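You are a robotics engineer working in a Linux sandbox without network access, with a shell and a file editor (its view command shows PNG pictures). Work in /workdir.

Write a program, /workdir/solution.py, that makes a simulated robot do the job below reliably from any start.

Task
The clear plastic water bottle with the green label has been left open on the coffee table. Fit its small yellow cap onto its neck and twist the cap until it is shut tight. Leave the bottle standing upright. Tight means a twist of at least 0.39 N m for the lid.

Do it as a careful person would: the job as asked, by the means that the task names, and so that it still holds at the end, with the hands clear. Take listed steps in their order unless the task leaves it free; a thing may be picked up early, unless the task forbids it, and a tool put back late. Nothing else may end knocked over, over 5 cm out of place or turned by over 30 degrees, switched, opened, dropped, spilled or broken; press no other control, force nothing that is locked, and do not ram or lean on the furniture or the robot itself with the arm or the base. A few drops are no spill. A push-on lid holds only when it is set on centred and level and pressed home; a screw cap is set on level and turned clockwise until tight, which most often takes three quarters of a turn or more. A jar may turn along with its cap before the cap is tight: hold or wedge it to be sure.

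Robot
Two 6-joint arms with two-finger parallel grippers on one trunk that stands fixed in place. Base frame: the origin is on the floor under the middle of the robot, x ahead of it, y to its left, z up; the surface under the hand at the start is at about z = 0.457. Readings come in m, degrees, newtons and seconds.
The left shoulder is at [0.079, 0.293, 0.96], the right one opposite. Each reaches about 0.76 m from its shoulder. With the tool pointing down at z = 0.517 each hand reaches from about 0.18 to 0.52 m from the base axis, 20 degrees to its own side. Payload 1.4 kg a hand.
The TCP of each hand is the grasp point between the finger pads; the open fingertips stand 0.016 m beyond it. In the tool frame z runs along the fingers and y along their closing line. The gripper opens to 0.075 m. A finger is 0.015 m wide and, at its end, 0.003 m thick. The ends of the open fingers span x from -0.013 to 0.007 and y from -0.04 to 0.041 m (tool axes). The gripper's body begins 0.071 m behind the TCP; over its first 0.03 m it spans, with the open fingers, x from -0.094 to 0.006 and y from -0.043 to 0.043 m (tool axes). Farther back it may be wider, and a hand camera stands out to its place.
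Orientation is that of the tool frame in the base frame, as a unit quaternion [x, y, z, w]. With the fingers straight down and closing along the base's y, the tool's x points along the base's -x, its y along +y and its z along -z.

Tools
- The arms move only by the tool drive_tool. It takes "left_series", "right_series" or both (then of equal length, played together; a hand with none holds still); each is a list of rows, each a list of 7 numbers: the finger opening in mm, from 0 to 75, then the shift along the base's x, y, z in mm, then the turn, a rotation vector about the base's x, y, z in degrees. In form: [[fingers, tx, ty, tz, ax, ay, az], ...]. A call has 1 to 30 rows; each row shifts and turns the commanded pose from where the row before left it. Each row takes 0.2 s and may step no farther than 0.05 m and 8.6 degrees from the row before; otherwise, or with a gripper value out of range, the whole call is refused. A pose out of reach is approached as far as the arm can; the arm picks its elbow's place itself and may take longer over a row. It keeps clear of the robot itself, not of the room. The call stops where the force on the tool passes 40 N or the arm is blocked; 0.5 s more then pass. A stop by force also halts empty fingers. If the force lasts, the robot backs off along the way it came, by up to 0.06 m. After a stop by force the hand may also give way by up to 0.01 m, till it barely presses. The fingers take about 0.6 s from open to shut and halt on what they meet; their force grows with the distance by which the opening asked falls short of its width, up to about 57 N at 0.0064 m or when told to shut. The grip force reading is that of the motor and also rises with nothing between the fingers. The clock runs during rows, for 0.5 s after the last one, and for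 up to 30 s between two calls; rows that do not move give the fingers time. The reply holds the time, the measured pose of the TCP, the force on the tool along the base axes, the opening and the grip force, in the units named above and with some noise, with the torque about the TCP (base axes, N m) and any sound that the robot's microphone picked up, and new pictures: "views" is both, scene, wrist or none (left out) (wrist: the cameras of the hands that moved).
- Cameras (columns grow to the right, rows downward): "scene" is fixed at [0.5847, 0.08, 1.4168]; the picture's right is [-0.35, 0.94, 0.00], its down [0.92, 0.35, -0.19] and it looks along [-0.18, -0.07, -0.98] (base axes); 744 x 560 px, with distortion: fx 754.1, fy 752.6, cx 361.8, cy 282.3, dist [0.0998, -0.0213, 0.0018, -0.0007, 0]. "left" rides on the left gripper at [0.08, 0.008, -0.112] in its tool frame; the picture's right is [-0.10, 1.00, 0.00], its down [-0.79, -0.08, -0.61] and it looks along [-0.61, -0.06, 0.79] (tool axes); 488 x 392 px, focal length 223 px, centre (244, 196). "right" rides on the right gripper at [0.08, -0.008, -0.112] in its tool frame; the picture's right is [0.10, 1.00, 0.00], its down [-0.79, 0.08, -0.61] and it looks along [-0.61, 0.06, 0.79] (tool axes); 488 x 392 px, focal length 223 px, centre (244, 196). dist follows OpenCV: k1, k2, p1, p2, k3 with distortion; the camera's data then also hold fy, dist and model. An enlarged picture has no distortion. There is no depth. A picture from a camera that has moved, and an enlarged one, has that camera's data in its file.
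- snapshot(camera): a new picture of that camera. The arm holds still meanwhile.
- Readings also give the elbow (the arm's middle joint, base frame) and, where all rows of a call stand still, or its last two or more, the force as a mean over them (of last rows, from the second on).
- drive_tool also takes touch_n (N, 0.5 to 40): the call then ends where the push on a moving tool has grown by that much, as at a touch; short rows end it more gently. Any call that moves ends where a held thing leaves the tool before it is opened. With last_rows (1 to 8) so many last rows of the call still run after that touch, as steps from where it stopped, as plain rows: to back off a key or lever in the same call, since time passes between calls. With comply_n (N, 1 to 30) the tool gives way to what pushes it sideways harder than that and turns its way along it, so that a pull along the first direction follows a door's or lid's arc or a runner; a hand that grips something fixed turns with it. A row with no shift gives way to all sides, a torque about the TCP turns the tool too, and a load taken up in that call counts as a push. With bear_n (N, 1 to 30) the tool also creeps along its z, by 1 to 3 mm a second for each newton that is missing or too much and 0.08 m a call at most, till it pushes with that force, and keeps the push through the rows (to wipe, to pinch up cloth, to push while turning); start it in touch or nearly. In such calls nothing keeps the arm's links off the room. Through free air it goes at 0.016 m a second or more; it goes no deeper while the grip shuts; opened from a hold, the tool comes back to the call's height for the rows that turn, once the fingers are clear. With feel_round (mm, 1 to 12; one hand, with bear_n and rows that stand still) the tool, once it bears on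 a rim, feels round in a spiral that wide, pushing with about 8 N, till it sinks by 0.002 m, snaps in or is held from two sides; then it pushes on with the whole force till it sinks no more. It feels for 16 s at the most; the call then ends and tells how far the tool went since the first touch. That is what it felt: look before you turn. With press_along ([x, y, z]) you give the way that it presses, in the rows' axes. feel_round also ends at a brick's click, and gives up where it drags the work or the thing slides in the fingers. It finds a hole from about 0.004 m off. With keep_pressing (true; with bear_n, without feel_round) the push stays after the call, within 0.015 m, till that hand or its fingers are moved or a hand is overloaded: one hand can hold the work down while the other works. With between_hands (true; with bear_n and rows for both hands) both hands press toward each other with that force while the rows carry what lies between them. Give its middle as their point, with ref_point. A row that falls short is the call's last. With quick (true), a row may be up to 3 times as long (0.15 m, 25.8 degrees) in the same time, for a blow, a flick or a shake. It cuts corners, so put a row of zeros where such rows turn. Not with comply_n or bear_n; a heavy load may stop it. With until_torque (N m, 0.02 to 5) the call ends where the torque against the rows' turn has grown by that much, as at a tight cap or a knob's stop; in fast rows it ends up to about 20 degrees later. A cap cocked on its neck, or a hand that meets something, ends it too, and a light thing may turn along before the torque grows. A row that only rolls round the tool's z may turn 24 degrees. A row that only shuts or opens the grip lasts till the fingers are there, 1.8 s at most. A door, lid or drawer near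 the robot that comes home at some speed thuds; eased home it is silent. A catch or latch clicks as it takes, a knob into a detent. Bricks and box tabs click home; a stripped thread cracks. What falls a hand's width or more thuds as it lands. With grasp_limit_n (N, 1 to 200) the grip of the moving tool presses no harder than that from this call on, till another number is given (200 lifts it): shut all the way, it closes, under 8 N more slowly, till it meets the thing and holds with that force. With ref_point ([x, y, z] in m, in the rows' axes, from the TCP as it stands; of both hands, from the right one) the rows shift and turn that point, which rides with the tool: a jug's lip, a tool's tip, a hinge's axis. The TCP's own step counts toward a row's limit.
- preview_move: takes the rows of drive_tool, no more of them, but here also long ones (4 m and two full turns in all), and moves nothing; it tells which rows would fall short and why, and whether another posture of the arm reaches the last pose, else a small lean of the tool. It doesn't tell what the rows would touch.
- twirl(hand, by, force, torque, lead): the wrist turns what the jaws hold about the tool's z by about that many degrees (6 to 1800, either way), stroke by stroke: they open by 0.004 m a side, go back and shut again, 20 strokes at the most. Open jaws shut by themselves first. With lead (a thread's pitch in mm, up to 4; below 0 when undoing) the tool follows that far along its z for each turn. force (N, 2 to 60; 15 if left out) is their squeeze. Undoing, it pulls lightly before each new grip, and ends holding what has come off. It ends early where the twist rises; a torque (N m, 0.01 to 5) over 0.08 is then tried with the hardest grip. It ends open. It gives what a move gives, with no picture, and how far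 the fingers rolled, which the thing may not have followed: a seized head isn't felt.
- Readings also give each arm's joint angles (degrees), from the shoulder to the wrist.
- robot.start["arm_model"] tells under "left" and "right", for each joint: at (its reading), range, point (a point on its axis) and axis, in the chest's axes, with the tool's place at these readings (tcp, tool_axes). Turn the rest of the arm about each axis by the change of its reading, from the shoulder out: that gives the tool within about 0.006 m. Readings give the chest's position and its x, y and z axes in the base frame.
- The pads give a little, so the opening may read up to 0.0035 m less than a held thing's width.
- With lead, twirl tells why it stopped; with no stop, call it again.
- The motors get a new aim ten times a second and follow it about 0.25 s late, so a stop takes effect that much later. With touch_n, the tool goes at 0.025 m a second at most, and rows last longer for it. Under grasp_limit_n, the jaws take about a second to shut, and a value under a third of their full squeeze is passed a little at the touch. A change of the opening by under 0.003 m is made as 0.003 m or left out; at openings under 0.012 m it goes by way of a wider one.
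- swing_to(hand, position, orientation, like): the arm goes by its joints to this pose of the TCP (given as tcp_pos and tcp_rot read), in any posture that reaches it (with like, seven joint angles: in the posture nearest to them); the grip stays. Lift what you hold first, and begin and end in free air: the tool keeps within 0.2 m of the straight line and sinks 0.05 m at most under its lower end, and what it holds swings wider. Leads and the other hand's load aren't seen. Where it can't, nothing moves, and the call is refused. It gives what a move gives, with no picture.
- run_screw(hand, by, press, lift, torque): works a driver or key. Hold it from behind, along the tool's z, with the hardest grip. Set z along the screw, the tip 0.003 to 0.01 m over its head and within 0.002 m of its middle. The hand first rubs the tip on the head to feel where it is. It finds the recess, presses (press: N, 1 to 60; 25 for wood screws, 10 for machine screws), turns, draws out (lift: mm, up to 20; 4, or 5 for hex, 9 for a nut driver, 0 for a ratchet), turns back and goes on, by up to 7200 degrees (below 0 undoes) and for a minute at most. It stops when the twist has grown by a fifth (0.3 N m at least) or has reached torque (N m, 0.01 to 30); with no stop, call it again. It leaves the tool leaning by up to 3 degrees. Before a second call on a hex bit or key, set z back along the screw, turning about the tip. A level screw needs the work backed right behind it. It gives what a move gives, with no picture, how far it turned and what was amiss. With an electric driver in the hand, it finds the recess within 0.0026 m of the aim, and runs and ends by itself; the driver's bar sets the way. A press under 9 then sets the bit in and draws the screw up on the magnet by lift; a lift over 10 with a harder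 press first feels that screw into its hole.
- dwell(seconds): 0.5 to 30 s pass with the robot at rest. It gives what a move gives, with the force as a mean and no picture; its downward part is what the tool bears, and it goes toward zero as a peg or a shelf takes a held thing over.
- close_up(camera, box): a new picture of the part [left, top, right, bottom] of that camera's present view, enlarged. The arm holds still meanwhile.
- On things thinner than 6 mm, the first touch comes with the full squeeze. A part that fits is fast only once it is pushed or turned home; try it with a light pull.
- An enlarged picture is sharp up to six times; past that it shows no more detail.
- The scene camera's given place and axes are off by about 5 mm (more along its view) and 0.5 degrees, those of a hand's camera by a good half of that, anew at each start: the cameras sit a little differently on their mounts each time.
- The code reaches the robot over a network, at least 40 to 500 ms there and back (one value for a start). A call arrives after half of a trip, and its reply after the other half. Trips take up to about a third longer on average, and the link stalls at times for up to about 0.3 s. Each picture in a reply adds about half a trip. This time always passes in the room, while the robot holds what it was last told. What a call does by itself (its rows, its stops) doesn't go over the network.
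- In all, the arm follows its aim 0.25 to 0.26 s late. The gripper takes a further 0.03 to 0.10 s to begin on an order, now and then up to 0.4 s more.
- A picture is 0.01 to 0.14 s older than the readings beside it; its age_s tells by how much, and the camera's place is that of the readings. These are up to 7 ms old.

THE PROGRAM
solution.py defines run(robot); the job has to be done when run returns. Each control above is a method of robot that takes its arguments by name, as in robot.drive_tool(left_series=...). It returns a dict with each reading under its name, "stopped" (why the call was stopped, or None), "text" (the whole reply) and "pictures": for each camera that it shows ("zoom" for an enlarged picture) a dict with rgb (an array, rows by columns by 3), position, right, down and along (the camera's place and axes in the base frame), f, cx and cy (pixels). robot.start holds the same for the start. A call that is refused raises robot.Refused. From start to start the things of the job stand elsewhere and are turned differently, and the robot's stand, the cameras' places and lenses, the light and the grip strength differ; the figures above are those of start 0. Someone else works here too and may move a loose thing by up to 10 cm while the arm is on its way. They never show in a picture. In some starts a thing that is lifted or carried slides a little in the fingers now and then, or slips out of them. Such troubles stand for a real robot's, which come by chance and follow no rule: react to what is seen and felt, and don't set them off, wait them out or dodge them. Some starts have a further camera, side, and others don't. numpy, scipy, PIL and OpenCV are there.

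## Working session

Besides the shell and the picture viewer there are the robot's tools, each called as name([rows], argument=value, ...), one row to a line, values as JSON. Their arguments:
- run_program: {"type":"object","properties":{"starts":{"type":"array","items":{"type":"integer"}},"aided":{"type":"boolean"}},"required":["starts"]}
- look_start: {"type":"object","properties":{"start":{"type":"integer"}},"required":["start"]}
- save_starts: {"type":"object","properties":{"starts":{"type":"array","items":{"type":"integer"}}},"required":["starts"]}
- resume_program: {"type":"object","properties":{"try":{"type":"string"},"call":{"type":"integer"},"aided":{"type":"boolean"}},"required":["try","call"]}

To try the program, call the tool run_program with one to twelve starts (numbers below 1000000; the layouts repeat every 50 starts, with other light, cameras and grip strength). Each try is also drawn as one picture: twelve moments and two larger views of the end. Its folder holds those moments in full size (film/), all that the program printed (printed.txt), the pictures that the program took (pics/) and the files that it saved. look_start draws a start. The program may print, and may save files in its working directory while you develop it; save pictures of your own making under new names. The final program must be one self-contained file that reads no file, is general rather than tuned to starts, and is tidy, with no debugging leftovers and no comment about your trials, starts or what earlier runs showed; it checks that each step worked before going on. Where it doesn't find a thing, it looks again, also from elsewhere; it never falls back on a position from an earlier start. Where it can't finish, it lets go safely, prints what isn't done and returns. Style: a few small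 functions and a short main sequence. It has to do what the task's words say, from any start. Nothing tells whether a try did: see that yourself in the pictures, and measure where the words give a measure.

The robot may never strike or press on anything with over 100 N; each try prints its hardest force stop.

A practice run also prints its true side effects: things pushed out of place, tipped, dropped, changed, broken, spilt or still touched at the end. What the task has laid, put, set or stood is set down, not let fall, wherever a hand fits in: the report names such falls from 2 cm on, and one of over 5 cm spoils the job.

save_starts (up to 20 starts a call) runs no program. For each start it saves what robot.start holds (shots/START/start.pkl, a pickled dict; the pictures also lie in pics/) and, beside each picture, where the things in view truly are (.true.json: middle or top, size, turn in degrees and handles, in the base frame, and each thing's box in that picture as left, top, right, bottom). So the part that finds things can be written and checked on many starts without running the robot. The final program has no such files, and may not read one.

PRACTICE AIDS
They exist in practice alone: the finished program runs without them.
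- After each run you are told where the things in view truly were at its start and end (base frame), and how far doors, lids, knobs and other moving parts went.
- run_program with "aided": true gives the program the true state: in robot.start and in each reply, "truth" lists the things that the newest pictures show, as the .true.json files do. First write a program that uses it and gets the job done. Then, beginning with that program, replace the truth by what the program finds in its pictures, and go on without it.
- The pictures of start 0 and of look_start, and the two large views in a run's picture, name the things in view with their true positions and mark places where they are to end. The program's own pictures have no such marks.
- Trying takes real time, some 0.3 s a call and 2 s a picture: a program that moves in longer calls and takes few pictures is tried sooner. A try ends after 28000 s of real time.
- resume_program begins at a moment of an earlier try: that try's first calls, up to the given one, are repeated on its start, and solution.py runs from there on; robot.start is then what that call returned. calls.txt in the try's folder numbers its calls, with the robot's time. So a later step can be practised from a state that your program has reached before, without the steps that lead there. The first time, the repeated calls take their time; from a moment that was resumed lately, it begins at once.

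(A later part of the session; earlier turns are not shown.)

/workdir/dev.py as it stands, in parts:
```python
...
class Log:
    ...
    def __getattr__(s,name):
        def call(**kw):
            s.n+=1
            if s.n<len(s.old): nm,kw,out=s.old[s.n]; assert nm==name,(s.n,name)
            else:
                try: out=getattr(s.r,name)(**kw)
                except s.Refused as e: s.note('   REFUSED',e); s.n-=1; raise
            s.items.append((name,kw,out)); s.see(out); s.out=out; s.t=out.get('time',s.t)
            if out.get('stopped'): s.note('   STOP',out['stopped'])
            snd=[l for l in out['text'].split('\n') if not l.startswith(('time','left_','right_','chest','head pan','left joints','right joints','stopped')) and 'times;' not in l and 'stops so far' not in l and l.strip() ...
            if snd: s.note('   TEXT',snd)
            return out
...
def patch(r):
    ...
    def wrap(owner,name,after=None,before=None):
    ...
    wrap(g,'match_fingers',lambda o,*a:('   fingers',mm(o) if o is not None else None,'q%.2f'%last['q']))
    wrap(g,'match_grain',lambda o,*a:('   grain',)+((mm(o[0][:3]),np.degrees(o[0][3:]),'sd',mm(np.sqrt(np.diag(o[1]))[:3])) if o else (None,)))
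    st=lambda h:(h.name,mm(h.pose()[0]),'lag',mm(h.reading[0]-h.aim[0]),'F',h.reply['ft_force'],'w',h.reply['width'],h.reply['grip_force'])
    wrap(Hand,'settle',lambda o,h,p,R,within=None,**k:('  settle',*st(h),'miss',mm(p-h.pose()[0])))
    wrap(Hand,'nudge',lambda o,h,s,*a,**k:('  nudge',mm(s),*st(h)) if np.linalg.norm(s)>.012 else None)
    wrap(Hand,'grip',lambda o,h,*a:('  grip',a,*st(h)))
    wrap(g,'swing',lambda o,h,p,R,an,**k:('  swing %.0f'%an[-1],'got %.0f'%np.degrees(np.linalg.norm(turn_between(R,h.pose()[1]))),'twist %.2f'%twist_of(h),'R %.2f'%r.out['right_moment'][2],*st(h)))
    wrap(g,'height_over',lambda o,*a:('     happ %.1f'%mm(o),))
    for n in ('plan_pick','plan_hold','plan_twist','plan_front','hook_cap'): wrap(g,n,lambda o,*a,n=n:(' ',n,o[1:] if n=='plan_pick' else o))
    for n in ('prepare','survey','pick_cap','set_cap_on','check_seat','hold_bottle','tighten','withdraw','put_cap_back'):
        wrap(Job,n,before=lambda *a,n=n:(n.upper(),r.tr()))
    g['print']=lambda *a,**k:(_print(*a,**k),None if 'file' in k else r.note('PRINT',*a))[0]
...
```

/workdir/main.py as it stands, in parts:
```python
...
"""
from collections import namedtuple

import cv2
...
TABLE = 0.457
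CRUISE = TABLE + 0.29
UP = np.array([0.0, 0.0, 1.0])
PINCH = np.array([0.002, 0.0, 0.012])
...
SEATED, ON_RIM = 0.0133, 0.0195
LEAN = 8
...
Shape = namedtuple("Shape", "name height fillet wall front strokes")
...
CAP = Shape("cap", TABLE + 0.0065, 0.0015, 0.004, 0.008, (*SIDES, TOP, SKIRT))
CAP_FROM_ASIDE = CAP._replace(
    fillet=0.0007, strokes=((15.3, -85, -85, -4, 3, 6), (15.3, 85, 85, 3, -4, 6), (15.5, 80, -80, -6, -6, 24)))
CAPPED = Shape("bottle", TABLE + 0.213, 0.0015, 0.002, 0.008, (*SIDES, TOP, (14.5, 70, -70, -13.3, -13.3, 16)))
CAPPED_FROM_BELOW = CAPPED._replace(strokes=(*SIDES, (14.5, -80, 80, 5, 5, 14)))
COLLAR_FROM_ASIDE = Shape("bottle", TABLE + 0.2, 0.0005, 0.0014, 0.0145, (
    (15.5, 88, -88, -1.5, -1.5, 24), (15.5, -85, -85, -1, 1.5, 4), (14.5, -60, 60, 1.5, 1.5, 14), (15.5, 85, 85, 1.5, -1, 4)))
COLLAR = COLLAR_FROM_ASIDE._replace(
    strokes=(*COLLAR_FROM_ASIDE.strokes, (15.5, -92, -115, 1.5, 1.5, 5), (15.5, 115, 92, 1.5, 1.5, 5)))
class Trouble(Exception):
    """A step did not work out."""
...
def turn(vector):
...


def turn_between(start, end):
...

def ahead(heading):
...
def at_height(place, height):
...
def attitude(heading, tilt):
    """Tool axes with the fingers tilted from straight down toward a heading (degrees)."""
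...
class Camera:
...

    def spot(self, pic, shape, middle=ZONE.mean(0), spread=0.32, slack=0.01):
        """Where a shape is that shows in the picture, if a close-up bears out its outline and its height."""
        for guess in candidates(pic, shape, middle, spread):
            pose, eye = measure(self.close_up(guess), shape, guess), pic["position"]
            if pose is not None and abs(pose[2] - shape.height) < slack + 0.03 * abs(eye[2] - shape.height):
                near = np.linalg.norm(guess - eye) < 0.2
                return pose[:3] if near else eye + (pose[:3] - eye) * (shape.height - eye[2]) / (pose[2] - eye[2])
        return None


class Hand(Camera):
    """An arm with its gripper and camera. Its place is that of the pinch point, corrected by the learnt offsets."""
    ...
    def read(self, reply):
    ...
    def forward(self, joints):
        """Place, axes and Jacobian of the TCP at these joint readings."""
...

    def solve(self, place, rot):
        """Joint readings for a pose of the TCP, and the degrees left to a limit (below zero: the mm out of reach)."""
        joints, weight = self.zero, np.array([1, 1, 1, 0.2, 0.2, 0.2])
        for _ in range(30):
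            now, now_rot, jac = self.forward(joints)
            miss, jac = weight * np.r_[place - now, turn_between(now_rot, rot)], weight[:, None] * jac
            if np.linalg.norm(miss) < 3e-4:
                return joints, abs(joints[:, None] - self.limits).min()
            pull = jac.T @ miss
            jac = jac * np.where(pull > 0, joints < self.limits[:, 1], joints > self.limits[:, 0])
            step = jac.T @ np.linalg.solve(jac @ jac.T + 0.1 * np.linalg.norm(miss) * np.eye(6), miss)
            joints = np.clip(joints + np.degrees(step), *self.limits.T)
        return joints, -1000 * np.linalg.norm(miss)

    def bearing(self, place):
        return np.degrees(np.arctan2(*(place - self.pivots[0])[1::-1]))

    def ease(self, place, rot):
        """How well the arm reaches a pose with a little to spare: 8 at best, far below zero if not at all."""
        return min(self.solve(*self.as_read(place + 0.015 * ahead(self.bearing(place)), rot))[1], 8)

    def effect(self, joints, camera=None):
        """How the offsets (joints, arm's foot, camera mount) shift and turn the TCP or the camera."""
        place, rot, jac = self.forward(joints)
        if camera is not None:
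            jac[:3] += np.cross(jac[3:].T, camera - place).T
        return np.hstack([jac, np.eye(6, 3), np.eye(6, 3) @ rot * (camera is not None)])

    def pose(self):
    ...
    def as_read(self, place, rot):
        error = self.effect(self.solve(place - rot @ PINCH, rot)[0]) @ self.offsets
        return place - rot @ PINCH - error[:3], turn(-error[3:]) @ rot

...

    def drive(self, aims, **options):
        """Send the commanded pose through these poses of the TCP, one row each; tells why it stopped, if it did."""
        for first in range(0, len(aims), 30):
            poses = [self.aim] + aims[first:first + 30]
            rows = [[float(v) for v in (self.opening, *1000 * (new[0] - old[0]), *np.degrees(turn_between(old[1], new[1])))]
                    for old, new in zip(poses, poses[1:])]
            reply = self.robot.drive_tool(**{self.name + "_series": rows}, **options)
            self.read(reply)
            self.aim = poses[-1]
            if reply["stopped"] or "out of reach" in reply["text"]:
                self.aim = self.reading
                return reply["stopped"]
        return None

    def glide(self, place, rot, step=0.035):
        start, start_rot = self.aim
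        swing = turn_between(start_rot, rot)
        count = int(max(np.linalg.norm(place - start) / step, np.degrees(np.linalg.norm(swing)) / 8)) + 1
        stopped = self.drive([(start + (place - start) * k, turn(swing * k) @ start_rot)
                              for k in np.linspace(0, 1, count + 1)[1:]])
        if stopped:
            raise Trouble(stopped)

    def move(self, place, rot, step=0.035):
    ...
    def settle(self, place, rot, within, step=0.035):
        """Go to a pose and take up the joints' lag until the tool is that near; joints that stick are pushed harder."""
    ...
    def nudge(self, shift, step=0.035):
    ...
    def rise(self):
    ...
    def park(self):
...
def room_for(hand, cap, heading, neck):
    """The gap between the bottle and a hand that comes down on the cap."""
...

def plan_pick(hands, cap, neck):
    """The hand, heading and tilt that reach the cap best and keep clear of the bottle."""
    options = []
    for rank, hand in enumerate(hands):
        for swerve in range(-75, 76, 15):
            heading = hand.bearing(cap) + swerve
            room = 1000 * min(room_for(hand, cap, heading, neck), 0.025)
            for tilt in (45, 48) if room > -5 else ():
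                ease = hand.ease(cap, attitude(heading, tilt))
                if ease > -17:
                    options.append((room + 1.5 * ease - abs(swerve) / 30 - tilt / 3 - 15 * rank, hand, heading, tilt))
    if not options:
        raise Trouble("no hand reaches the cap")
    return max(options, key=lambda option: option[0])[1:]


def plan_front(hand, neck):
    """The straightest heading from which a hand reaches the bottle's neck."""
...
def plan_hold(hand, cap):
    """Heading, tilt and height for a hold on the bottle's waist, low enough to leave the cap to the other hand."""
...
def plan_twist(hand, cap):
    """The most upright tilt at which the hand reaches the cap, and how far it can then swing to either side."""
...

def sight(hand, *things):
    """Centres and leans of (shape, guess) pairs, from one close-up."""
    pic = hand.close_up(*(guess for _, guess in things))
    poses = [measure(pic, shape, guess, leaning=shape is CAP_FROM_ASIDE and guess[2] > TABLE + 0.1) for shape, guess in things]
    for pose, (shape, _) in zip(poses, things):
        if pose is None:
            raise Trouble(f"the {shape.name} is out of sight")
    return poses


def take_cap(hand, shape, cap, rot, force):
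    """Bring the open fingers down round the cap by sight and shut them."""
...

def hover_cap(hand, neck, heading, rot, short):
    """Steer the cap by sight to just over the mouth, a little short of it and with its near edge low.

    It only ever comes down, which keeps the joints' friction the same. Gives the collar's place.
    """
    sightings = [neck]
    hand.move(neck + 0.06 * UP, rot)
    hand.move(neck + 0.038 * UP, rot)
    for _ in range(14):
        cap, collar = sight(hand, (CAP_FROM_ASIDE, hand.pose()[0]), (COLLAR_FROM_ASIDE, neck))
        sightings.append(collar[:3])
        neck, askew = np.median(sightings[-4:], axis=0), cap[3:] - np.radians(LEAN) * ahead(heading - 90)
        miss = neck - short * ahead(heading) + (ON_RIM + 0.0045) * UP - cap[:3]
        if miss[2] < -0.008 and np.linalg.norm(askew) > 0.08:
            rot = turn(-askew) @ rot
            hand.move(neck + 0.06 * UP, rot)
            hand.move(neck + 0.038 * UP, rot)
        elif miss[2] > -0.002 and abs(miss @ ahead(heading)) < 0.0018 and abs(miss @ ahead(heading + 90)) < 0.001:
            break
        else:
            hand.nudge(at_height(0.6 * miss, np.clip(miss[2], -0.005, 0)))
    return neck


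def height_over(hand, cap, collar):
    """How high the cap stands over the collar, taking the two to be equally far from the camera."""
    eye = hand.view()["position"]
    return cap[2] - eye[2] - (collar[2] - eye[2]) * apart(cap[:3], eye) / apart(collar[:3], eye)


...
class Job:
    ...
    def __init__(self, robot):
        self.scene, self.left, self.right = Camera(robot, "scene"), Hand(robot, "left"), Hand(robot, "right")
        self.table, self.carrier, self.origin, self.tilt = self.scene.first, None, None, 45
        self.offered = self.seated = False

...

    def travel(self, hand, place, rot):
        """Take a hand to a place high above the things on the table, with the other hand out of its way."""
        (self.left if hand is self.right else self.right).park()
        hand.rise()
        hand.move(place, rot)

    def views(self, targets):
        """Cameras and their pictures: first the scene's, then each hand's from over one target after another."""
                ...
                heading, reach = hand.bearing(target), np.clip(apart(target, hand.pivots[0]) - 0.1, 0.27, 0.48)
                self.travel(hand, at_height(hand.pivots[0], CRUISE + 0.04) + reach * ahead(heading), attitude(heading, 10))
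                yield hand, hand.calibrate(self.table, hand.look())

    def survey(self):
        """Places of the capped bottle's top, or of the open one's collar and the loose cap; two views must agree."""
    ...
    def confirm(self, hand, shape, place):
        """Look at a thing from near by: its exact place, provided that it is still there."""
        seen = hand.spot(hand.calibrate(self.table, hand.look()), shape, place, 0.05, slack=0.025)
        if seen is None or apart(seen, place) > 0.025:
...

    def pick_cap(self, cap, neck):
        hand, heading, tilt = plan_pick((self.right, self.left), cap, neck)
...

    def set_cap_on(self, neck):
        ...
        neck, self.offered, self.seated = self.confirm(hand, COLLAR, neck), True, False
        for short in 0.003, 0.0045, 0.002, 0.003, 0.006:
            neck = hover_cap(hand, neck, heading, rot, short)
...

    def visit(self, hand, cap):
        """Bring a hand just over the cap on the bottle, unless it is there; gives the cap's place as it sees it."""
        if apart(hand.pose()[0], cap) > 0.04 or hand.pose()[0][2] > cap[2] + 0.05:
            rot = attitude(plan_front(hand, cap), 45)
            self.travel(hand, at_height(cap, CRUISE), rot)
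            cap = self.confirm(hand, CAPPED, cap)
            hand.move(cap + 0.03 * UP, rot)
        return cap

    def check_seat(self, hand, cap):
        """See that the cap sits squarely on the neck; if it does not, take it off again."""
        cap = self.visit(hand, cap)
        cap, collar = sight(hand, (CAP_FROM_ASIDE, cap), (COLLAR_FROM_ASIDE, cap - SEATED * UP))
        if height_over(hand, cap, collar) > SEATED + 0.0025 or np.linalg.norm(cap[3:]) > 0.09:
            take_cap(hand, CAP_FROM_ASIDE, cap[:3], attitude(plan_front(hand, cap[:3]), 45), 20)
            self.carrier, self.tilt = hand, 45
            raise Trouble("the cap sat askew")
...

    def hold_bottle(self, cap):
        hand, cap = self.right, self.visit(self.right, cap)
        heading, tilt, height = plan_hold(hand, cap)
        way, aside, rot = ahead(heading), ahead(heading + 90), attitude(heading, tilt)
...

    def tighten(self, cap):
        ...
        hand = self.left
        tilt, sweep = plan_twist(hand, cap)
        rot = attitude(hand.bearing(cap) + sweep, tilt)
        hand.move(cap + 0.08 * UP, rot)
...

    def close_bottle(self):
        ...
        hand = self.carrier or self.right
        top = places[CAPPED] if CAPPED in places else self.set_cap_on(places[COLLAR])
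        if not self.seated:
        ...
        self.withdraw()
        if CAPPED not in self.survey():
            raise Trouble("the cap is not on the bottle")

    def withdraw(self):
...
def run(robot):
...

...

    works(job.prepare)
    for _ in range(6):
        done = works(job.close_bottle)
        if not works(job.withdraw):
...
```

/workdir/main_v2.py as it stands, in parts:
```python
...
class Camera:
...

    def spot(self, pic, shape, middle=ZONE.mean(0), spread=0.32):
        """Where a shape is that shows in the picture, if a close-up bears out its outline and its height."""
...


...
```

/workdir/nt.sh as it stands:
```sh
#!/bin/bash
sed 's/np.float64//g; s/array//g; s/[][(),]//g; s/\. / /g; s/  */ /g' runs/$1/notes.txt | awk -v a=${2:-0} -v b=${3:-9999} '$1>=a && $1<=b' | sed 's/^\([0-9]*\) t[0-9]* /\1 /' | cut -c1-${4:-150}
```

```bash
cd /workdir && ./nt.sh 018_start6 10 100 150 | cut -c1-130 | grep -v happ
```

```text
10 measure bottle ok 275.2 -32 660.2 d -1.3 -3 3.2 lean 0 -0 q0.79 l0.79 | lid 481 -85 463 y-135 t0 bot 260 -47 563 y-22 t0
11 measure cap ok 501.1 -65.3 457.9 d 2.6 -0.3 -5.6 lean -0 0 q0.76 l0.98 | lid 481 -85 463 y-135 t0 bot 260 -47 563 y-22 t0
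11 PICK_CAP | lid 481 -85 463 y-135 t0 bot 260 -47 563 y-22 t0
11 plan_pick 28.06789150769766 45
14 grain None
15 measure cap ok 503.5 -77.1 464.3 d -3.6 -0.8 0.8 lean -0 0 q0.78 l0.97 | lid 481 -85 463 y-135 t0 bot 260 -47 563 y-22 t0
17 settle right 503 -77.2 488.3 lag 5.6 4.3 2.3 F 0.4 0.1 1.1 w 0.055 0.0 miss 0.5 0.1 2 
18 measure cap ok 501.6 -77.7 466.8 d -1.9 -0.5 2.5 lean -0 -0 q0.70 l0.98 | lid 481 -85 463 y-135 t0 bot 260 -47 563 y-22 t0
20 settle right 502.3 -78 470.3 lag 4.6 2.2 2.9 F -2.0 0.0 3.6 w 0.055 0.0 miss -0.7 0.4 0.4
21 grip 0 20 right 502.2 -77.5 470 lag 4.5 2.7 2.5 F -1.7 -0.3 1.9 w 0.0309 16.4
22 nudge 0 0 30 right 493.8 -82.7 489.7 lag -3.7 -2.4 -7.4 F 1.7 1.9 -6.5 w 0.0309 16.8
22 SET_CAP_ON | lid 472 -90 483 y-135 t1 bot 260 -47 563 y-22 t0
22 plan_front 36.263445403384445
23 nudge 0 0 257.3 right 497.9 -81.4 752.1 lag 1.2 -0.7 -3.3 F 4.1 1.4 -4.3 w 0.0309 16.4
24 TEXT "right hand out of reach approached as far as the arm can: row 7 row 7: the arm would meet the robot's body; short by 0.01
25 grain -8.7 -1.6 1.2 -1.2 -0.3 -0.4 sd 0.8 0.8 0.7
26 measure bottle ok 274.1 -36.8 660 d -1.9 -1.9 3 lean 0 -0 q0.86 l0.78 | lid 270 -49 736 y-127 t2 bot 260 -47 563 y-22 t0
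27 TEXT "right hand out of reach approached as far as the arm can: row 2 row 2: the arm would meet the robot's body; short by 0.01
28 TEXT "right hand out of reach approached as far as the arm can: row 1 row 1: the arm would meet the robot's body; short by 0.01
29 rel 5.5 -2.3 72.6 L -0.5 -5.6 T 6.0 -1.9 70.0 t6/0 N -0.1 0.2 0.2 lag -0.0 q 91 88
30 TEXT "right hand out of reach approached as far as the arm can: row 1 row 1: the arm would meet the robot's body; short by 0.00
31 rel 5.2 -2.4 72.7 L -0.6 -5.6 T 6.0 -1.9 70.0 t6/0 N 0.2 0.1 -0.1 lag -0.0 q 91 88
32 TEXT "right hand out of reach approached as far as the arm can: row 1 row 1: the arm would meet the robot's body; short by 0.00
33 rel 4.9 -2.3 72.9 L -0.6 -5.8 T 6.0 -1.9 70.0 t6/0 N 0.3 0.2 -0.1 lag -0.0 q 92 91
34 TEXT "right hand out of reach approached as far as the arm can: row 1 row 1: the arm would meet the robot's body; short by 0.00
35 rel 5.2 -2.3 72.7 L -0.6 -5.6 T 6.0 -1.9 70.0 t6/0 N 0.1 0.1 0.1 lag 0.0 q 92 90
36 TEXT "right hand out of reach approached as far as the arm can: row 1 row 1: the arm would meet the robot's body; short by 0.00
37 rel 5.5 -2.2 72.5 L -0.5 -5.7 T 6.0 -1.9 70.0 t6/0 N -0.1 -0.1 0.1 lag 0.0 q 90 87
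38 TEXT "right hand out of reach approached as far as the arm can: row 1 row 1: the arm would meet the robot's body; short by 0.00
39 rel 5.3 -2.2 72.5 L -0.5 -5.8 T 6.0 -1.9 70.0 t6/0 N -0.2 -0.0 0.0 lag -0.1 q 91 88
40 TEXT "right hand out of reach approached as far as the arm can: row 1 row 1: the arm would meet the robot's body; short by 0.00
41 rel 5.4 -2.2 72.4 L -0.6 -5.8 T 6.0 -1.9 70.0 t6/0 N -0.1 -0.1 0.1 lag -0.1 q 90 88
42 TEXT "right hand out of reach approached as far as the arm can: row 1 row 1: the arm would meet the robot's body; short by 0.00
43 rel 5.5 -2.2 72.2 L -0.5 -5.8 T 6.0 -1.9 70.0 t6/0 N -0.2 -0.0 0.2 lag -0.0 q 89 87
44 TEXT "right hand out of reach approached as far as the arm can: row 1 row 1: the arm would meet the robot's body; short by 0.00
45 rel 5.0 -2.2 72.6 L -0.3 -6.3 T 6.0 -1.9 70.0 t6/0 N 0.2 0.0 -0.1 lag -0.0 q 91 89
46 TEXT "right hand out of reach approached as far as the arm can: row 1 row 1: the arm would meet the robot's body; short by 0.00
47 rel 5.1 -2.2 72.5 L -0.4 -6.2 T 6.0 -1.9 70.0 t6/0 N 0.1 -0.1 -0.0 lag -0.0 q 91 87
48 TEXT "right hand out of reach approached as far as the arm can: row 1 row 1: the arm would meet the robot's body; short by 0.00
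49 rel 5.2 -2.2 72.3 L -0.4 -5.5 T 6.0 -1.9 70.0 t6/0 N 0.1 -0.1 0.0 lag -0.0 q 89 87
50 TEXT "right hand out of reach approached as far as the arm can: row 1 row 1: the arm would meet the robot's body; short by 0.00
51 rel 4.9 -2.2 72.5 L -0.5 -5.6 T 6.0 -1.9 70.0 t6/0 N 0.3 0.1 -0.2 lag -0.0 q 90 87
52 TEXT "right hand out of reach approached as far as the arm can: row 1 row 1: the arm would meet the robot's body; short by 0.00
53 rel 4.6 -2.1 72.8 L -0.2 -6.0 T 6.0 -1.9 70.0 t6/0 N 0.6 -0.0 -0.4 lag -0.0 q 88 88
54 TEXT "right hand out of reach approached as far as the arm can: row 1 row 1: the arm would meet the robot's body; short by 0.00
55 rel 5.2 -2.1 72.3 L -0.3 -6.0 T 6.0 -1.9 70.0 t6/0 N -0.1 0.0 0.2 lag 0.0 q 89 88
56 TEXT "right hand out of reach approached as far as the arm can: row 1 row 1: the arm would meet the robot's body; short by 0.00
58 rel 4.7 -2.1 72.7 L -0.3 -6.1 T 6.0 -1.9 70.0 t6/0 N 0.3 -0.1 -0.2 lag 6.0 q 91 87
60 rel 4.6 -2.1 72.6 L -0.3 -6.0 T 6.0 -1.9 70.0 t6/0 N 0.3 -0.1 -0.3 lag 7.9 q 89 88
62 rel 4.8 -2.1 72.4 L -0.3 -5.9 T 6.0 -1.9 70.0 t6/0 N -0.0 -0.1 -0.0 lag 9.9 q 91 88
64 rel 3.6 -2.4 71.3 L -0.6 -5.4 T 4.6 -2.1 68.0 t6/0 N 0.8 -0.3 -0.4 lag 8.9 q 87 89
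66 rel 5.5 -1.9 70.5 L -0.2 -5.9 T 6.0 -1.9 68.0 t6/0 N 0.0 -0.9 0.1 lag 8.8 q 88 88
68 rel 7.2 -1.2 70.9 L -0.4 -6.1 T 8.0 -0.8 68.0 t6/0 N 0.3 -0.8 -0.1 lag 9.3 q 90 89
70 rel 9.1 -0.5 71.3 L -0.4 -6.0 T 10.0 0.2 69.0 t6/0 N 0.0 -1.5 0.3 lag 10.4 q 90 89
72 rel 11.6 0.4 71.8 L -0.1 -6.2 T 12.8 0.6 69.0 t6/0 N 0.0 -1.3 0.1 lag 10.9 q 90 88
74 rel 11.5 0.4 71.3 L -0.1 -6.5 T 12.8 0.7 69.0 t6/0 N 0.2 -1.6 0.0 lag 10.6 q 90 89
76 rel 13.9 0.5 70.7 L -0.2 -6.8 T 14.2 0.9 68.0 t6/0 N -0.4 -1.7 0.1 lag 10.3 q 92 87
76 hook_cap False
77 nudge 0 0 30 right 289.3 -28.1 760.9 lag -0.5 0.3 8.4 F 1.4 0.7 -3.8 w 0.0309 16.3
78 TEXT "right hand out of reach approached as far as the arm can: row 2 row 2: the arm would meet the robot's body; short by 0.01
79 TEXT "right hand out of reach approached as far as the arm can: row 1 row 1: the arm would meet the robot's body; short by 0.02
80 rel 4.5 -1.5 82.4 L -0.5 -8.1 T 6.6 -1.1 79.0 t8/0 N -0.0 -0.0 0.1 lag 0.2 q 90 91
81 TEXT "right hand out of reach approached as far as the arm can: row 1 row 1: the arm would meet the robot's body; short by 0.00
82 rel 4.4 -1.3 81.6 L -0.4 -7.6 T 5.8 -0.5 79.0 t8/0 N 0.1 0.3 -0.0 lag 0.1 q 91 89
83 TEXT "right hand out of reach approached as far as the arm can: row 1 row 1: the arm would meet the robot's body; short by 0.00
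84 rel 4.3 -1.2 81.6 L -0.4 -7.7 T 5.8 -0.5 79.0 t7/0 N 0.1 0.2 0.0 lag 0.0 q 89 87
85 TEXT "right hand out of reach approached as far as the arm can: row 1 row 1: the arm would meet the robot's body; short by 0.00
86 rel 4.3 -1.2 81.5 L -0.5 -7.7 T 5.8 -0.5 79.0 t7/0 N -0.1 0.1 0.1 lag 0.0 q 88 88
87 TEXT "right hand out of reach approached as far as the arm can: row 1 row 1: the arm would meet the robot's body; short by 0.00
88 rel 4.0 -1.2 81.7 L -0.5 -7.5 T 5.8 -0.5 79.0 t7/0 N 0.2 0.1 -0.1 lag 0.0 q 90 87
89 TEXT "right hand out of reach approached as far as the arm can: row 1 row 1: the arm would meet the robot's body; short by 0.00
90 rel 4.5 -1.1 81.2 L -0.4 -7.8 T 5.8 -0.5 79.0 t7/0 N -0.4 -0.1 0.4 lag 0.1 q 91 89
91 TEXT "right hand out of reach approached as far as the arm can: row 1 row 1: the arm would meet the robot's body; short by 0.00
92 rel 3.8 -1.2 80.6 L -0.4 -8.0 T 5.2 -1.3 78.0 t7/0 N -0.2 -0.5 0.0 lag -0.1 q 91 89
93 TEXT "right hand out of reach approached as far as the arm can: row 1 row 1: the arm would meet the robot's body; short by 0.00
94 rel 2.9 -1.4 80.7 L -0.4 -7.9 T 5.2 -1.3 78.0 t7/0 N 0.3 -0.2 -0.4 lag -0.1 q 89 89
95 TEXT "right hand out of reach approached as far as the arm can: row 1 row 1: the arm would meet the robot's body; short by 0.00
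96 rel 3.2 -1.4 80.5 L -0.4 -7.9 T 5.2 -1.3 78.0 t7/0 N -0.1 -0.2 -0.1 lag -0.2 q 88 91
97 TEXT "right hand out of reach approached as far as the arm can: row 1 row 1: the arm would meet the robot's body; short by 0.00
98 rel 2.9 -1.4 80.7 L -0.6 -8.0 T 5.2 -1.3 78.0 t7/0 N 0.4 -0.1 -0.3 lag -0.2 q 91 87
99 TEXT "right hand out of reach approached as far as the arm can: row 1 row 1: the arm would meet the robot's body; short by 0.00
100 rel 2.9 -1.4 80.7 L -0.5 -8.0 T 5.2 -1.3 78.0 t7/0 N 0.2 0.0 -0.1 lag -0.1 q 91 89
```

```bash
cd /workdir && cat main.py > solution.py && cat >> solution.py <<'EOF'

def run(robot):
    h=Hand(robot,'right'); neck=np.array([.26,-.047,.67])
    h.opening=75
    def prev(*poses):
        aims=[h.aim]+[h.as_read(*p) for p in poses]
        rows=[[float(v) for v in (h.opening,*1000*(n[0]-o[0]),*np.degrees(turn_between(o[1],n[1])))] for o,n in zip(aims,aims[1:])]
        r=robot.preview_move(right_series=rows); return r
    for hd in (36,51,66,81,96):
        r=prev((at_height(neck,CRUISE),attitude(hd,45)),(neck+.06*UP,attitude(hd,53)),(neck,attitude(hd,53)))
        print(hd,list(r.keys()),repr(r['text'][:500]),h.ease(neck,attitude(hd,53)))
    r=prev((np.array([.66,.2,.6]),attitude(45,45)),(np.array([.70,.24,.56]),attitude(45,78)))
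    print(repr(r['text'][:600]))
EOF
```

```text
(no output)
```

run_program(starts=[6], aided=true)

```text
start 6: the program ran to its end; ended at 1 s after 6 calls; force stops 0; side effects: none; picture: runs/019_start6/film.png
truly, at the start (base frame, m): water bottle middle [0.26, -0.047, 0.563], turned -22.0 degrees; cologne pump middle [0.345, 0.263, 0.621], slid to -0.0 (shut 0.0, open 0.014); lemon cologne bottle middle [0.354, 0.255, 0.526], turned -135.0 degrees; television remote channel three key middle [0.553, 0.132, 0.477], slid to -0.0 (shut 0.0, open 0.003); television remote channel four key middle [0.57, 0.115, 0.477], slid to -0.0 (shut 0.0, open 0.003); television remote channel one key middle [0.57, 0.148, 0.477], slid to -0.0 (shut 0.0, open 0.003); television remote channel two key middle [0.587, 0.132, 0.477], slid to -0.0 (shut 0.0, open 0.003); television remote softer key middle [0.591, 0.17, 0.477], slid to -0.0 (shut 0.0, open 0.003); lid middle [0.481, -0.085, 0.463], turned -135.0 degrees; television remote last channel key middle [0.608, 0.153, 0.477], slid to -0.0 (shut 0.0, open 0.003); television remote louder key middle [0.614, 0.192, 0.477], slid to -0.0 (shut 0.0, open 0.003); television remote middle [0.608, 0.17, 0.466], turned -45.0 degrees; television remote next channel key middle [0.631, 0.175, 0.477], slid to -0.0 (shut 0.0, open 0.003); television remote mute key middle [0.637, 0.199, 0.477], slid to -0.0 (shut 0.0, open 0.003); air conditioner remote power key middle [0.658, 0.049, 0.477], slid to -0.0 (shut 0.0, open 0.003); turkish delight middle [0.505, 0.363, 0.478], turned -103.0 degrees
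truly, at the end (base frame, m): water bottle middle [0.26, -0.047, 0.563], turned -22.0 degrees; cologne pump middle [0.345, 0.263, 0.621], slid to -0.0 (shut 0.0, open 0.014); lemon cologne bottle middle [0.354, 0.255, 0.526], turned -135.0 degrees; television remote channel three key middle [0.553, 0.132, 0.477], slid to -0.0 (shut 0.0, open 0.003); television remote channel four key middle [0.57, 0.115, 0.477], slid to -0.0 (shut 0.0, open 0.003); television remote channel one key middle [0.57, 0.148, 0.477], slid to -0.0 (shut 0.0, open 0.003); television remote channel two key middle [0.587, 0.132, 0.477], slid to -0.0 (shut 0.0, open 0.003); television remote softer key middle [0.591, 0.17, 0.477], slid to -0.0 (shut 0.0, open 0.003); lid middle [0.481, -0.085, 0.463], turned -135.0 degrees; television remote last channel key middle [0.608, 0.153, 0.477], slid to -0.0 (shut 0.0, open 0.003); television remote louder key middle [0.614, 0.192, 0.477], slid to -0.0 (shut 0.0, open 0.003); television remote middle [0.608, 0.17, 0.466], turned -45.0 degrees; television remote next channel key middle [0.631, 0.175, 0.477], slid to -0.0 (shut 0.0, open 0.003); television remote mute key middle [0.637, 0.199, 0.477], slid to -0.0 (shut 0.0, open 0.003); air conditioner remote power key middle [0.658, 0.049, 0.477], slid to -0.0 (shut 0.0, open 0.003); turkish delight middle [0.505, 0.363, 0.478], turned -103.0 degrees
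truly, parts that move: cologne pump slides from 0 (shut) to 14 (open) mm: -0 at the start, -0 to -0 on the way, -0 at the end; television remote channel three key slides from 0 (shut) to 3 (open) mm: -0 at the start, -0 to -0 on the way, -0 at the end; television remote channel four key slides from 0 (shut) to 3 (open) mm: -0 at the start, -0 to -0 on the way, -0 at the end; television remote channel one key slides from 0 (shut) to 3 (open) mm: -0 at the start, -0 to -0 on the way, -0 at the end; television remote channel two key slides from 0 (shut) to 3 (open) mm: -0 at the start, -0 to -0 on the way, -0 at the end; television remote softer key slides from 0 (shut) to 3 (open) mm: -0 at the start, -0 to -0 on the way, -0 at the end; television remote last channel key slides from 0 (shut) to 3 (open) mm: -0 at the start, -0 to -0 on the way, -0 at the end; television remote louder key slides from 0 (shut) to 3 (open) mm: -0 at the start, -0 to -0 on the way, -0 at the end
36 ['stopped', 'text', 'right hand would fall short', 'truth', 'pictures'] "right hand would fall short: row 1, 2, 3 (row 1: the arm would meet the robot's body; short by 0.081 m and 15.0 degrees; no clear posture reaches the last pose from here; it does with the tool turned by [-18.0, 24.0, 0.0] degrees about the base axes)" 7.6440910685857375
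51 ['stopped', 'text', 'right hand would fall short', 'truth', 'pictures'] "right hand would fall short: row 1, 2, 3 (row 1: the arm would meet the robot's body; short by 0.029 m and 6.0 degrees; no clear posture reaches the last pose from here; it does with the tool turned by [-23.0, 19.0, 0.0] degrees about the base axes)" 2.4218075882890417
66 ['stopped', 'text', 'right hand would fall short', 'truth', 'pictures'] "right hand would fall short: row 3 (row 3: the arm would meet the robot's body; short by 0.044 m and 0.0 degrees; no clear posture reaches the last pose from here; it does with the tool turned by [-14.0, 6.0, 0.0] degrees about the base axes)" 6.832996516078765
81 ['stopped', 'text', 'right hand would fall short', 'truth', 'pictures'] "right hand would fall short: row 3 (row 3: the arm would meet the robot's body; short by 0.017 m and 0.0 degrees; no clear posture reaches the last pose from here; it does with the tool turned by [-15.0, 2.0, 0.0] degrees about the base axes)" 8
96 ['stopped', 'text', 'every row is in reach', 'truth', 'pictures'] 'every row is in reach' 8
'right hand would fall short: row 1, 2 (row 1: the arm is stretched; short by 0.187 m and 20.0 degrees; no clear posture reaches the last pose from here)'
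```

```bash
cd /workdir && cp main.py main_v3.py && python3 - <<'EOF'
s=open('main.py').read()
def rep(a,b):
    global s
    assert s.count(a)==1,(s.count(a),a)
    s=s.replace(a,b)
def between(a,b,new):
    global s
    i=s.index(a); j=s.index(b,i); s=s[:i]+new+s[j:]
rep("from collections import namedtuple\n","import re\nfrom collections import namedtuple\n")
rep("spread=0.32, slack=0.01)","spread=0.32)"); rep("< slack + 0.03 * abs(eye[2]","< 0.02 + 0.022 * abs(eye[2]"); rep(", 0.05, slack=0.025)",", 0.05)")
rep('CAPPED = Shape("bottle", TABLE + 0.213,','CAPPED = Shape("bottle", TABLE + 0.212,'); rep("-13.3, -13.3, 16","-12.5, -12.5, 16")
between("    def solve(","    def bearing",'''    def solve(self, place, rot):
        """Joint readings that come nearest to a pose of the TCP."""
        joints, weight = self.zero, np.array([1, 1, 1, 0.2, 0.2, 0.2])
        for _ in range(30):
            now, now_rot, jac = self.forward(joints)
            miss, jac = weight * np.r_[place - now, turn_between(now_rot, rot)], weight[:, None] * jac
            if np.linalg.norm(miss) < 0.001:
                break
            step = jac.T @ np.linalg.solve(jac @ jac.T + 0.1 * np.linalg.norm(miss) * np.eye(6), miss)
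            joints = np.clip(joints + np.degrees(step), *self.limits.T)
        return joints

''')
between("    def ease(","    def effect","")
rep("self.solve(place - rot @ PINCH, rot)[0]","self.solve(place - rot @ PINCH, rot)")
between("    def drive(","    def glide",'''    def series(self, aims):
        """The rows that take the commanded pose through these poses of the TCP."""
        return {self.name + "_series": [
            [float(v) for v in (self.opening, *1000 * (new[0] - old[0]), *np.degrees(turn_between(old[1], new[1])))]
            for old, new in zip([self.aim] + aims, aims)]}

    def shortfall(self, poses):
        """Roughly the mm by which the arm would miss these poses, each taken a little nearer and a little farther."""
        aims = [self.as_read(place + spare * ahead(self.bearing(place)), rot) for place, rot in poses for spare in (-0.012, 0.012)]
        short = re.search(r"short: row ([^(]+).*?short by ([\\d.]+) m and ([\\d.]+)", self.robot.preview_move(**self.series(aims))["text"])
        return 1000 * float(short[2]) + float(short[3]) + 4 * len(short[1].split(",")) if short else 0

    def drive(self, aims, **options):
        """Send the commanded pose through these poses of the TCP, one row each; tells why it stopped, if it did."""
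        for part in (aims[first:first + 30] for first in range(0, len(aims), 30)):
            reply = self.robot.drive_tool(**self.series(part), **options)
            self.read(reply)
            self.aim = part[-1]
            if reply["stopped"] or "out of reach" in reply["text"]:
                self.aim = self.reading
                return reply["stopped"]
        return None

''')
between("def plan_pick(","def sight",'''def choose(hand, options):
    """The cheapest of (cost, poses, plan) and its cost, where falling short of the poses costs more."""
    best = np.inf, None
    for cost, poses, plan in sorted(options, key=lambda option: option[0]):
        if cost < best[0]:
            best = min(best, (cost + hand.shortfall(poses), plan))
    return best


def ways_to_pick(hand, cap, neck, swerve):
    """Headings and tilts for taking the cap; those that come close to the bottle cost more."""
    for heading in hand.bearing(cap) + np.arange(-75, 76, 15):
        room = 1000 * min(room_for(hand, cap, heading, neck), 0.025)
        for tilt in (45, 48) if room > -5 else ():
            poses = [(place, attitude(heading, tilt)) for place in (at_height(cap, CRUISE), cap)]
            yield 25 - room + abs(heading - hand.bearing(cap) - swerve) / 20 + tilt - 45, poses, (heading, tilt)


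def ways_to_neck(hand, neck, swerve):
    """Headings for working on the bottle's neck; those along the arm cost least."""
    for heading in hand.bearing(neck) + np.arange(-75, 76, 15):
        poses = (at_height(neck, CRUISE), attitude(heading, 45)), (neck, attitude(heading, 45 + LEAN))
        yield abs(heading - hand.bearing(neck) - swerve) / 10, poses, heading


def ways_to_hold(hand, cap, swerve):
    """Headings, tilts and heights for a hold on the bottle's waist, low enough to leave the cap to the other hand."""
    for rank, (tilt, height) in enumerate([(78, TABLE + 0.108), (72, TABLE + 0.098), (82, TABLE + 0.128)]):
        for heading in hand.bearing(cap) + np.arange(0, 76, 15):
            back, rot = cap - 0.1 * ahead(heading), attitude(heading, tilt)
            poses = (back + 0.04 * UP, attitude(heading, 50)), (at_height(back, height), rot), (at_height(cap, height), rot)
            yield 3 * rank + abs(heading - hand.bearing(cap) - 40 - swerve) / 15, poses, (heading, tilt, height)


def ways_to_twist(hand, cap):
    """Tilts at which to take the cap, and how far to swing to either side; upright and far cost least."""
    for rank, (tilt, sweep) in enumerate([(10, 80), (20, 70), (30, 60), (10, 50), (30, 50), (35, 45), (40, 40), (45, 30)]):
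        poses = [(cap, attitude(hand.bearing(cap) + side * sweep, tilt)) for side in (1, 0, -1)]
        yield 3 * rank, poses, (tilt, sweep)


''')
between("def hover_cap(","def height_over",'''def hover_cap(hand, neck, heading, rot, short):
    """Steer the cap by sight to just over the mouth, a little short of it and with its near edge low.

    It only ever comes down, which keeps the joints' friction the same. Gives the collar's place.
    """
    sightings = [neck]
    hand.move(neck + 0.06 * UP, rot)
    hand.move(neck + 0.038 * UP, rot)
    for _ in range(14):
        cap, collar = sight(hand, (CAP_FROM_ASIDE, hand.pose()[0]), (COLLAR_FROM_ASIDE, neck))
        sightings.append(collar[:3])
        neck, askew = np.median(sightings[-4:], axis=0), cap[3:] - np.radians(LEAN) * ahead(heading - 90)
        miss = neck - short * ahead(heading) + (ON_RIM + 0.0045) * UP - cap[:3]
        if miss[2] < -0.008 and np.linalg.norm(askew) > 0.08:
            rot = turn(-askew) @ rot
            hand.move(neck + 0.06 * UP, rot)
            hand.move(neck + 0.038 * UP, rot)
        elif miss[2] > -0.002 and abs(miss @ ahead(heading)) < 0.0018 and abs(miss @ ahead(heading + 90)) < 0.001:
            break
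        else:
            hand.nudge(at_height(0.6 * miss, np.clip(miss[2], -0.005, 0)))
    if np.linalg.norm(miss) > 0.006:
        raise Trouble("the cap does not get over the bottle's mouth")
    return neck


''')
rep("        self.offered = self.seated = False","        self.offered, self.seated, self.swerve = False, False, 0")
between("    def pick_cap(","        for short in",'''    def look_over(self, hand, shape, place):
        """Take a hand high over the bottle's neck; gives its heading, and the neck's place as it sees it."""
        self.clear_way(hand)
        heading = choose(hand, ways_to_neck(hand, place, self.swerve))[1]
        hand.move(at_height(place, CRUISE), attitude(heading, 45))
        return heading, self.confirm(hand, shape, place)

    def plan_pick(self, cap, neck):
        for hand, limit in (self.right, 25), (self.left, 45), (self.right, 45):
            self.clear_way(hand)
            cost, plan = choose(hand, ways_to_pick(hand, cap, neck, self.swerve))
            if cost < limit:
                return hand, *plan
        raise Trouble("no hand reaches the cap")

    def pick_cap(self, cap, neck):
        hand, heading, tilt = self.plan_pick(cap, neck)
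        rot, back = attitude(heading, tilt), cap - 0.02 * ahead(heading)
        hand.move(at_height(back, CRUISE), rot)
        hand.opening = 55
        hand.move(back + 0.07 * UP, rot)
        self.origin = take_cap(hand, CAP_FROM_ASIDE, self.confirm(hand, CAP, cap), rot, 20), rot
        self.carrier, self.tilt = hand, tilt
        hand.nudge(0.03 * UP, step=0.015)

    def set_cap_on(self, hand, neck):
        heading, neck = self.look_over(hand, COLLAR, neck)
        rot, self.offered, self.seated = attitude(heading, self.tilt + LEAN), True, False
''')
between("    def travel(","    def views",'''    def clear_way(self, hand):
        """Lift a hand high above the things on the table, and take the other one out of its way."""
        hand.rise()
        (self.left if hand is self.right else self.right).park()

''')
rep('''                self.travel(hand, at_height(hand.pivots[0], CRUISE + 0.04) + reach''','''                self.clear_way(hand)
                hand.move(at_height(hand.pivots[0], CRUISE + 0.04) + reach''')
rep('''        self.travel(hand, at_height(cap, CRUISE), rot)
        hand.settle(cap + 0.02''','''        self.clear_way(hand)
        hand.move(at_height(cap, CRUISE), rot)
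        hand.settle(cap + 0.02''')
between("    def visit(","        cap, collar = sight(hand, (CAP_FROM_ASIDE, cap)",'''    def visit(self, hand, cap):
        """Bring a hand just over the cap on the bottle, unless it is there; gives the cap's place as it sees it."""
        if np.linalg.norm(hand.pose()[0] - cap) > 0.05:
            heading, cap = self.look_over(hand, CAPPED, cap)
            hand.move(cap + 0.03 * UP, attitude(heading, 45))
        return cap

    def check_seat(self, hand, cap):
        """See that the cap sits squarely on the neck; if it does not, take it off again."""
        cap = self.visit(hand, cap)
''')
rep('''            take_cap(hand, CAP_FROM_ASIDE, cap[:3], attitude(plan_front(hand, cap[:3]), 45), 20)
            self.carrier, self.tilt = hand, 45''','''            take_cap(hand, CAP_FROM_ASIDE, cap[:3], hand.pose()[1], 20)
            self.carrier, self.tilt = hand, np.degrees(np.arccos(-hand.pose()[1][2, 2]))''')
rep("heading, tilt, height = plan_hold(hand, cap)","heading, tilt, height = choose(hand, ways_to_hold(hand, cap, self.swerve))[1]")
rep('''        tilt, sweep = plan_twist(hand, cap)
''','''        hand.move(cap + 0.08 * UP, attitude(hand.bearing(cap), 30))
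        tilt, sweep = choose(hand, ways_to_twist(hand, cap))[1]
''')
rep("self.set_cap_on(places[COLLAR])","self.set_cap_on(hand, places[COLLAR])")
rep('''        if CAPPED not in self.survey():
            raise Trouble("the cap is not on the bottle")
''','''        self.look_over(self.right, CAPPED, top)
''')
rep("    for _ in range(6):\n        done","    for job.swerve in 0, 0, 20, -20, 40, 0:\n        done")
open('main.py','w').write(s)
d=open('dev.py').read()
i=d.index("    for n in ('plan_pick'"); j=d.index("\n",i)
d=d[:i]+"    wrap(g,'hook_cap',lambda o,*a:('  hook',o)); wrap(g,'choose',lambda o,h,*a:('  choose',h.name,'%.1f'%o[0],np.round(o[1],3) if o[1] is not None else None))"+d[j:]
d=d.replace("            if snd: s.note","            if snd and name!='preview_move': s.note")
open('dev.py','w').write(d)
EOF
grep -n "travel\|plan_\|\.ease" main.py; cat main.py dev.py > solution.py; python3 -m pyflakes main.py 2>&1 | head; python3 -c "import ast;ast.parse(open('solution.py').read())"
```

```text
625:    def plan_pick(self, cap, neck):
634:        hand, heading, tilt = self.plan_pick(cap, neck)
python3.13: No module named pyflakes
```

```bash
cd /workdir && python3 - <<'EOF'
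s=open('main.py').read()
a='''        hand.move(cap + 0.08 * UP, attitude(hand.bearing(cap), 30))
'''
assert a in s
open('main.py','w').write(s.replace(a,''))
EOF
cat main.py dev.py > solution.py
cat > sm.py <<'EOF'
# one-paragraph summary per run
import sys,glob,re,pickle,numpy as np
for d in sorted(glob.glob(f'runs/{sys.argv[1]}_start*'),key=lambda d:int(d.split('start')[1])):
    try: L=open(d+'/notes.txt').read().split('\n')
    except: print(d,'no notes'); continue
    out=[]
    for l in L:
        w=l.split()
        if len(w)<3: continue
        t=re.sub(r'[][(),]|np.float64|array','',l).split()
        if w[2] in('SURVEY','PICK_CAP','SET_CAP_ON','CHECK_SEAT','HOLD_BOTTLE','TIGHTEN','WITHDRAW','PUT_CAP_BACK'): out.append(w[2][:2]+w[0])
        elif w[2]=='hook': out.append('h'+w[3][0])
        elif w[2]=='choose' and float(t[4])>2: out.append('c('+' '.join('%.3g'%float(x) for x in t[4:] if x!='None')+')')
        elif w[2]=='PRINT': out.append('!'+w[0]+' '+' '.join(w[4:])[:50]+'!')
        elif w[2]=='STOP' and 'torque grew' not in l: out.append('STOP'+w[0]+':'+' '.join(w[3:])[:60])
        elif w[2]=='TEXT':
            m=re.search(r'\(row \d+: ([^;]+); short by ([\d.]+)',l); x='T:'+(m[1][8:]+' '+m[2] if m else ' '.join(w[3:])[:70])
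            if not out or out[-1][:14]!=x[:14]: out.append(x+'@'+w[0])
        elif w[2]=='swing' and float(t[3])>45 and not out[-1].startswith('w'): out.append('s'+t[5])
        elif w[2]=='swing':
            if out[-1].startswith('w'): out.pop()
            out.append('w%s/%s'%(t[5],t[7]))
        elif w[2]=='grip' and out and out[-1].startswith('w'): out[-1]='W'+out[-1][1:]
        elif w[2]=='END': out.append('END '+w[1]+' '+' '.join(t[4:]))
    print(d.split('start')[1]+':',' '.join(out)[:int(sys.argv[2]) if len(sys.argv)>2 else 600])
EOF
```

```text
(no output)
```

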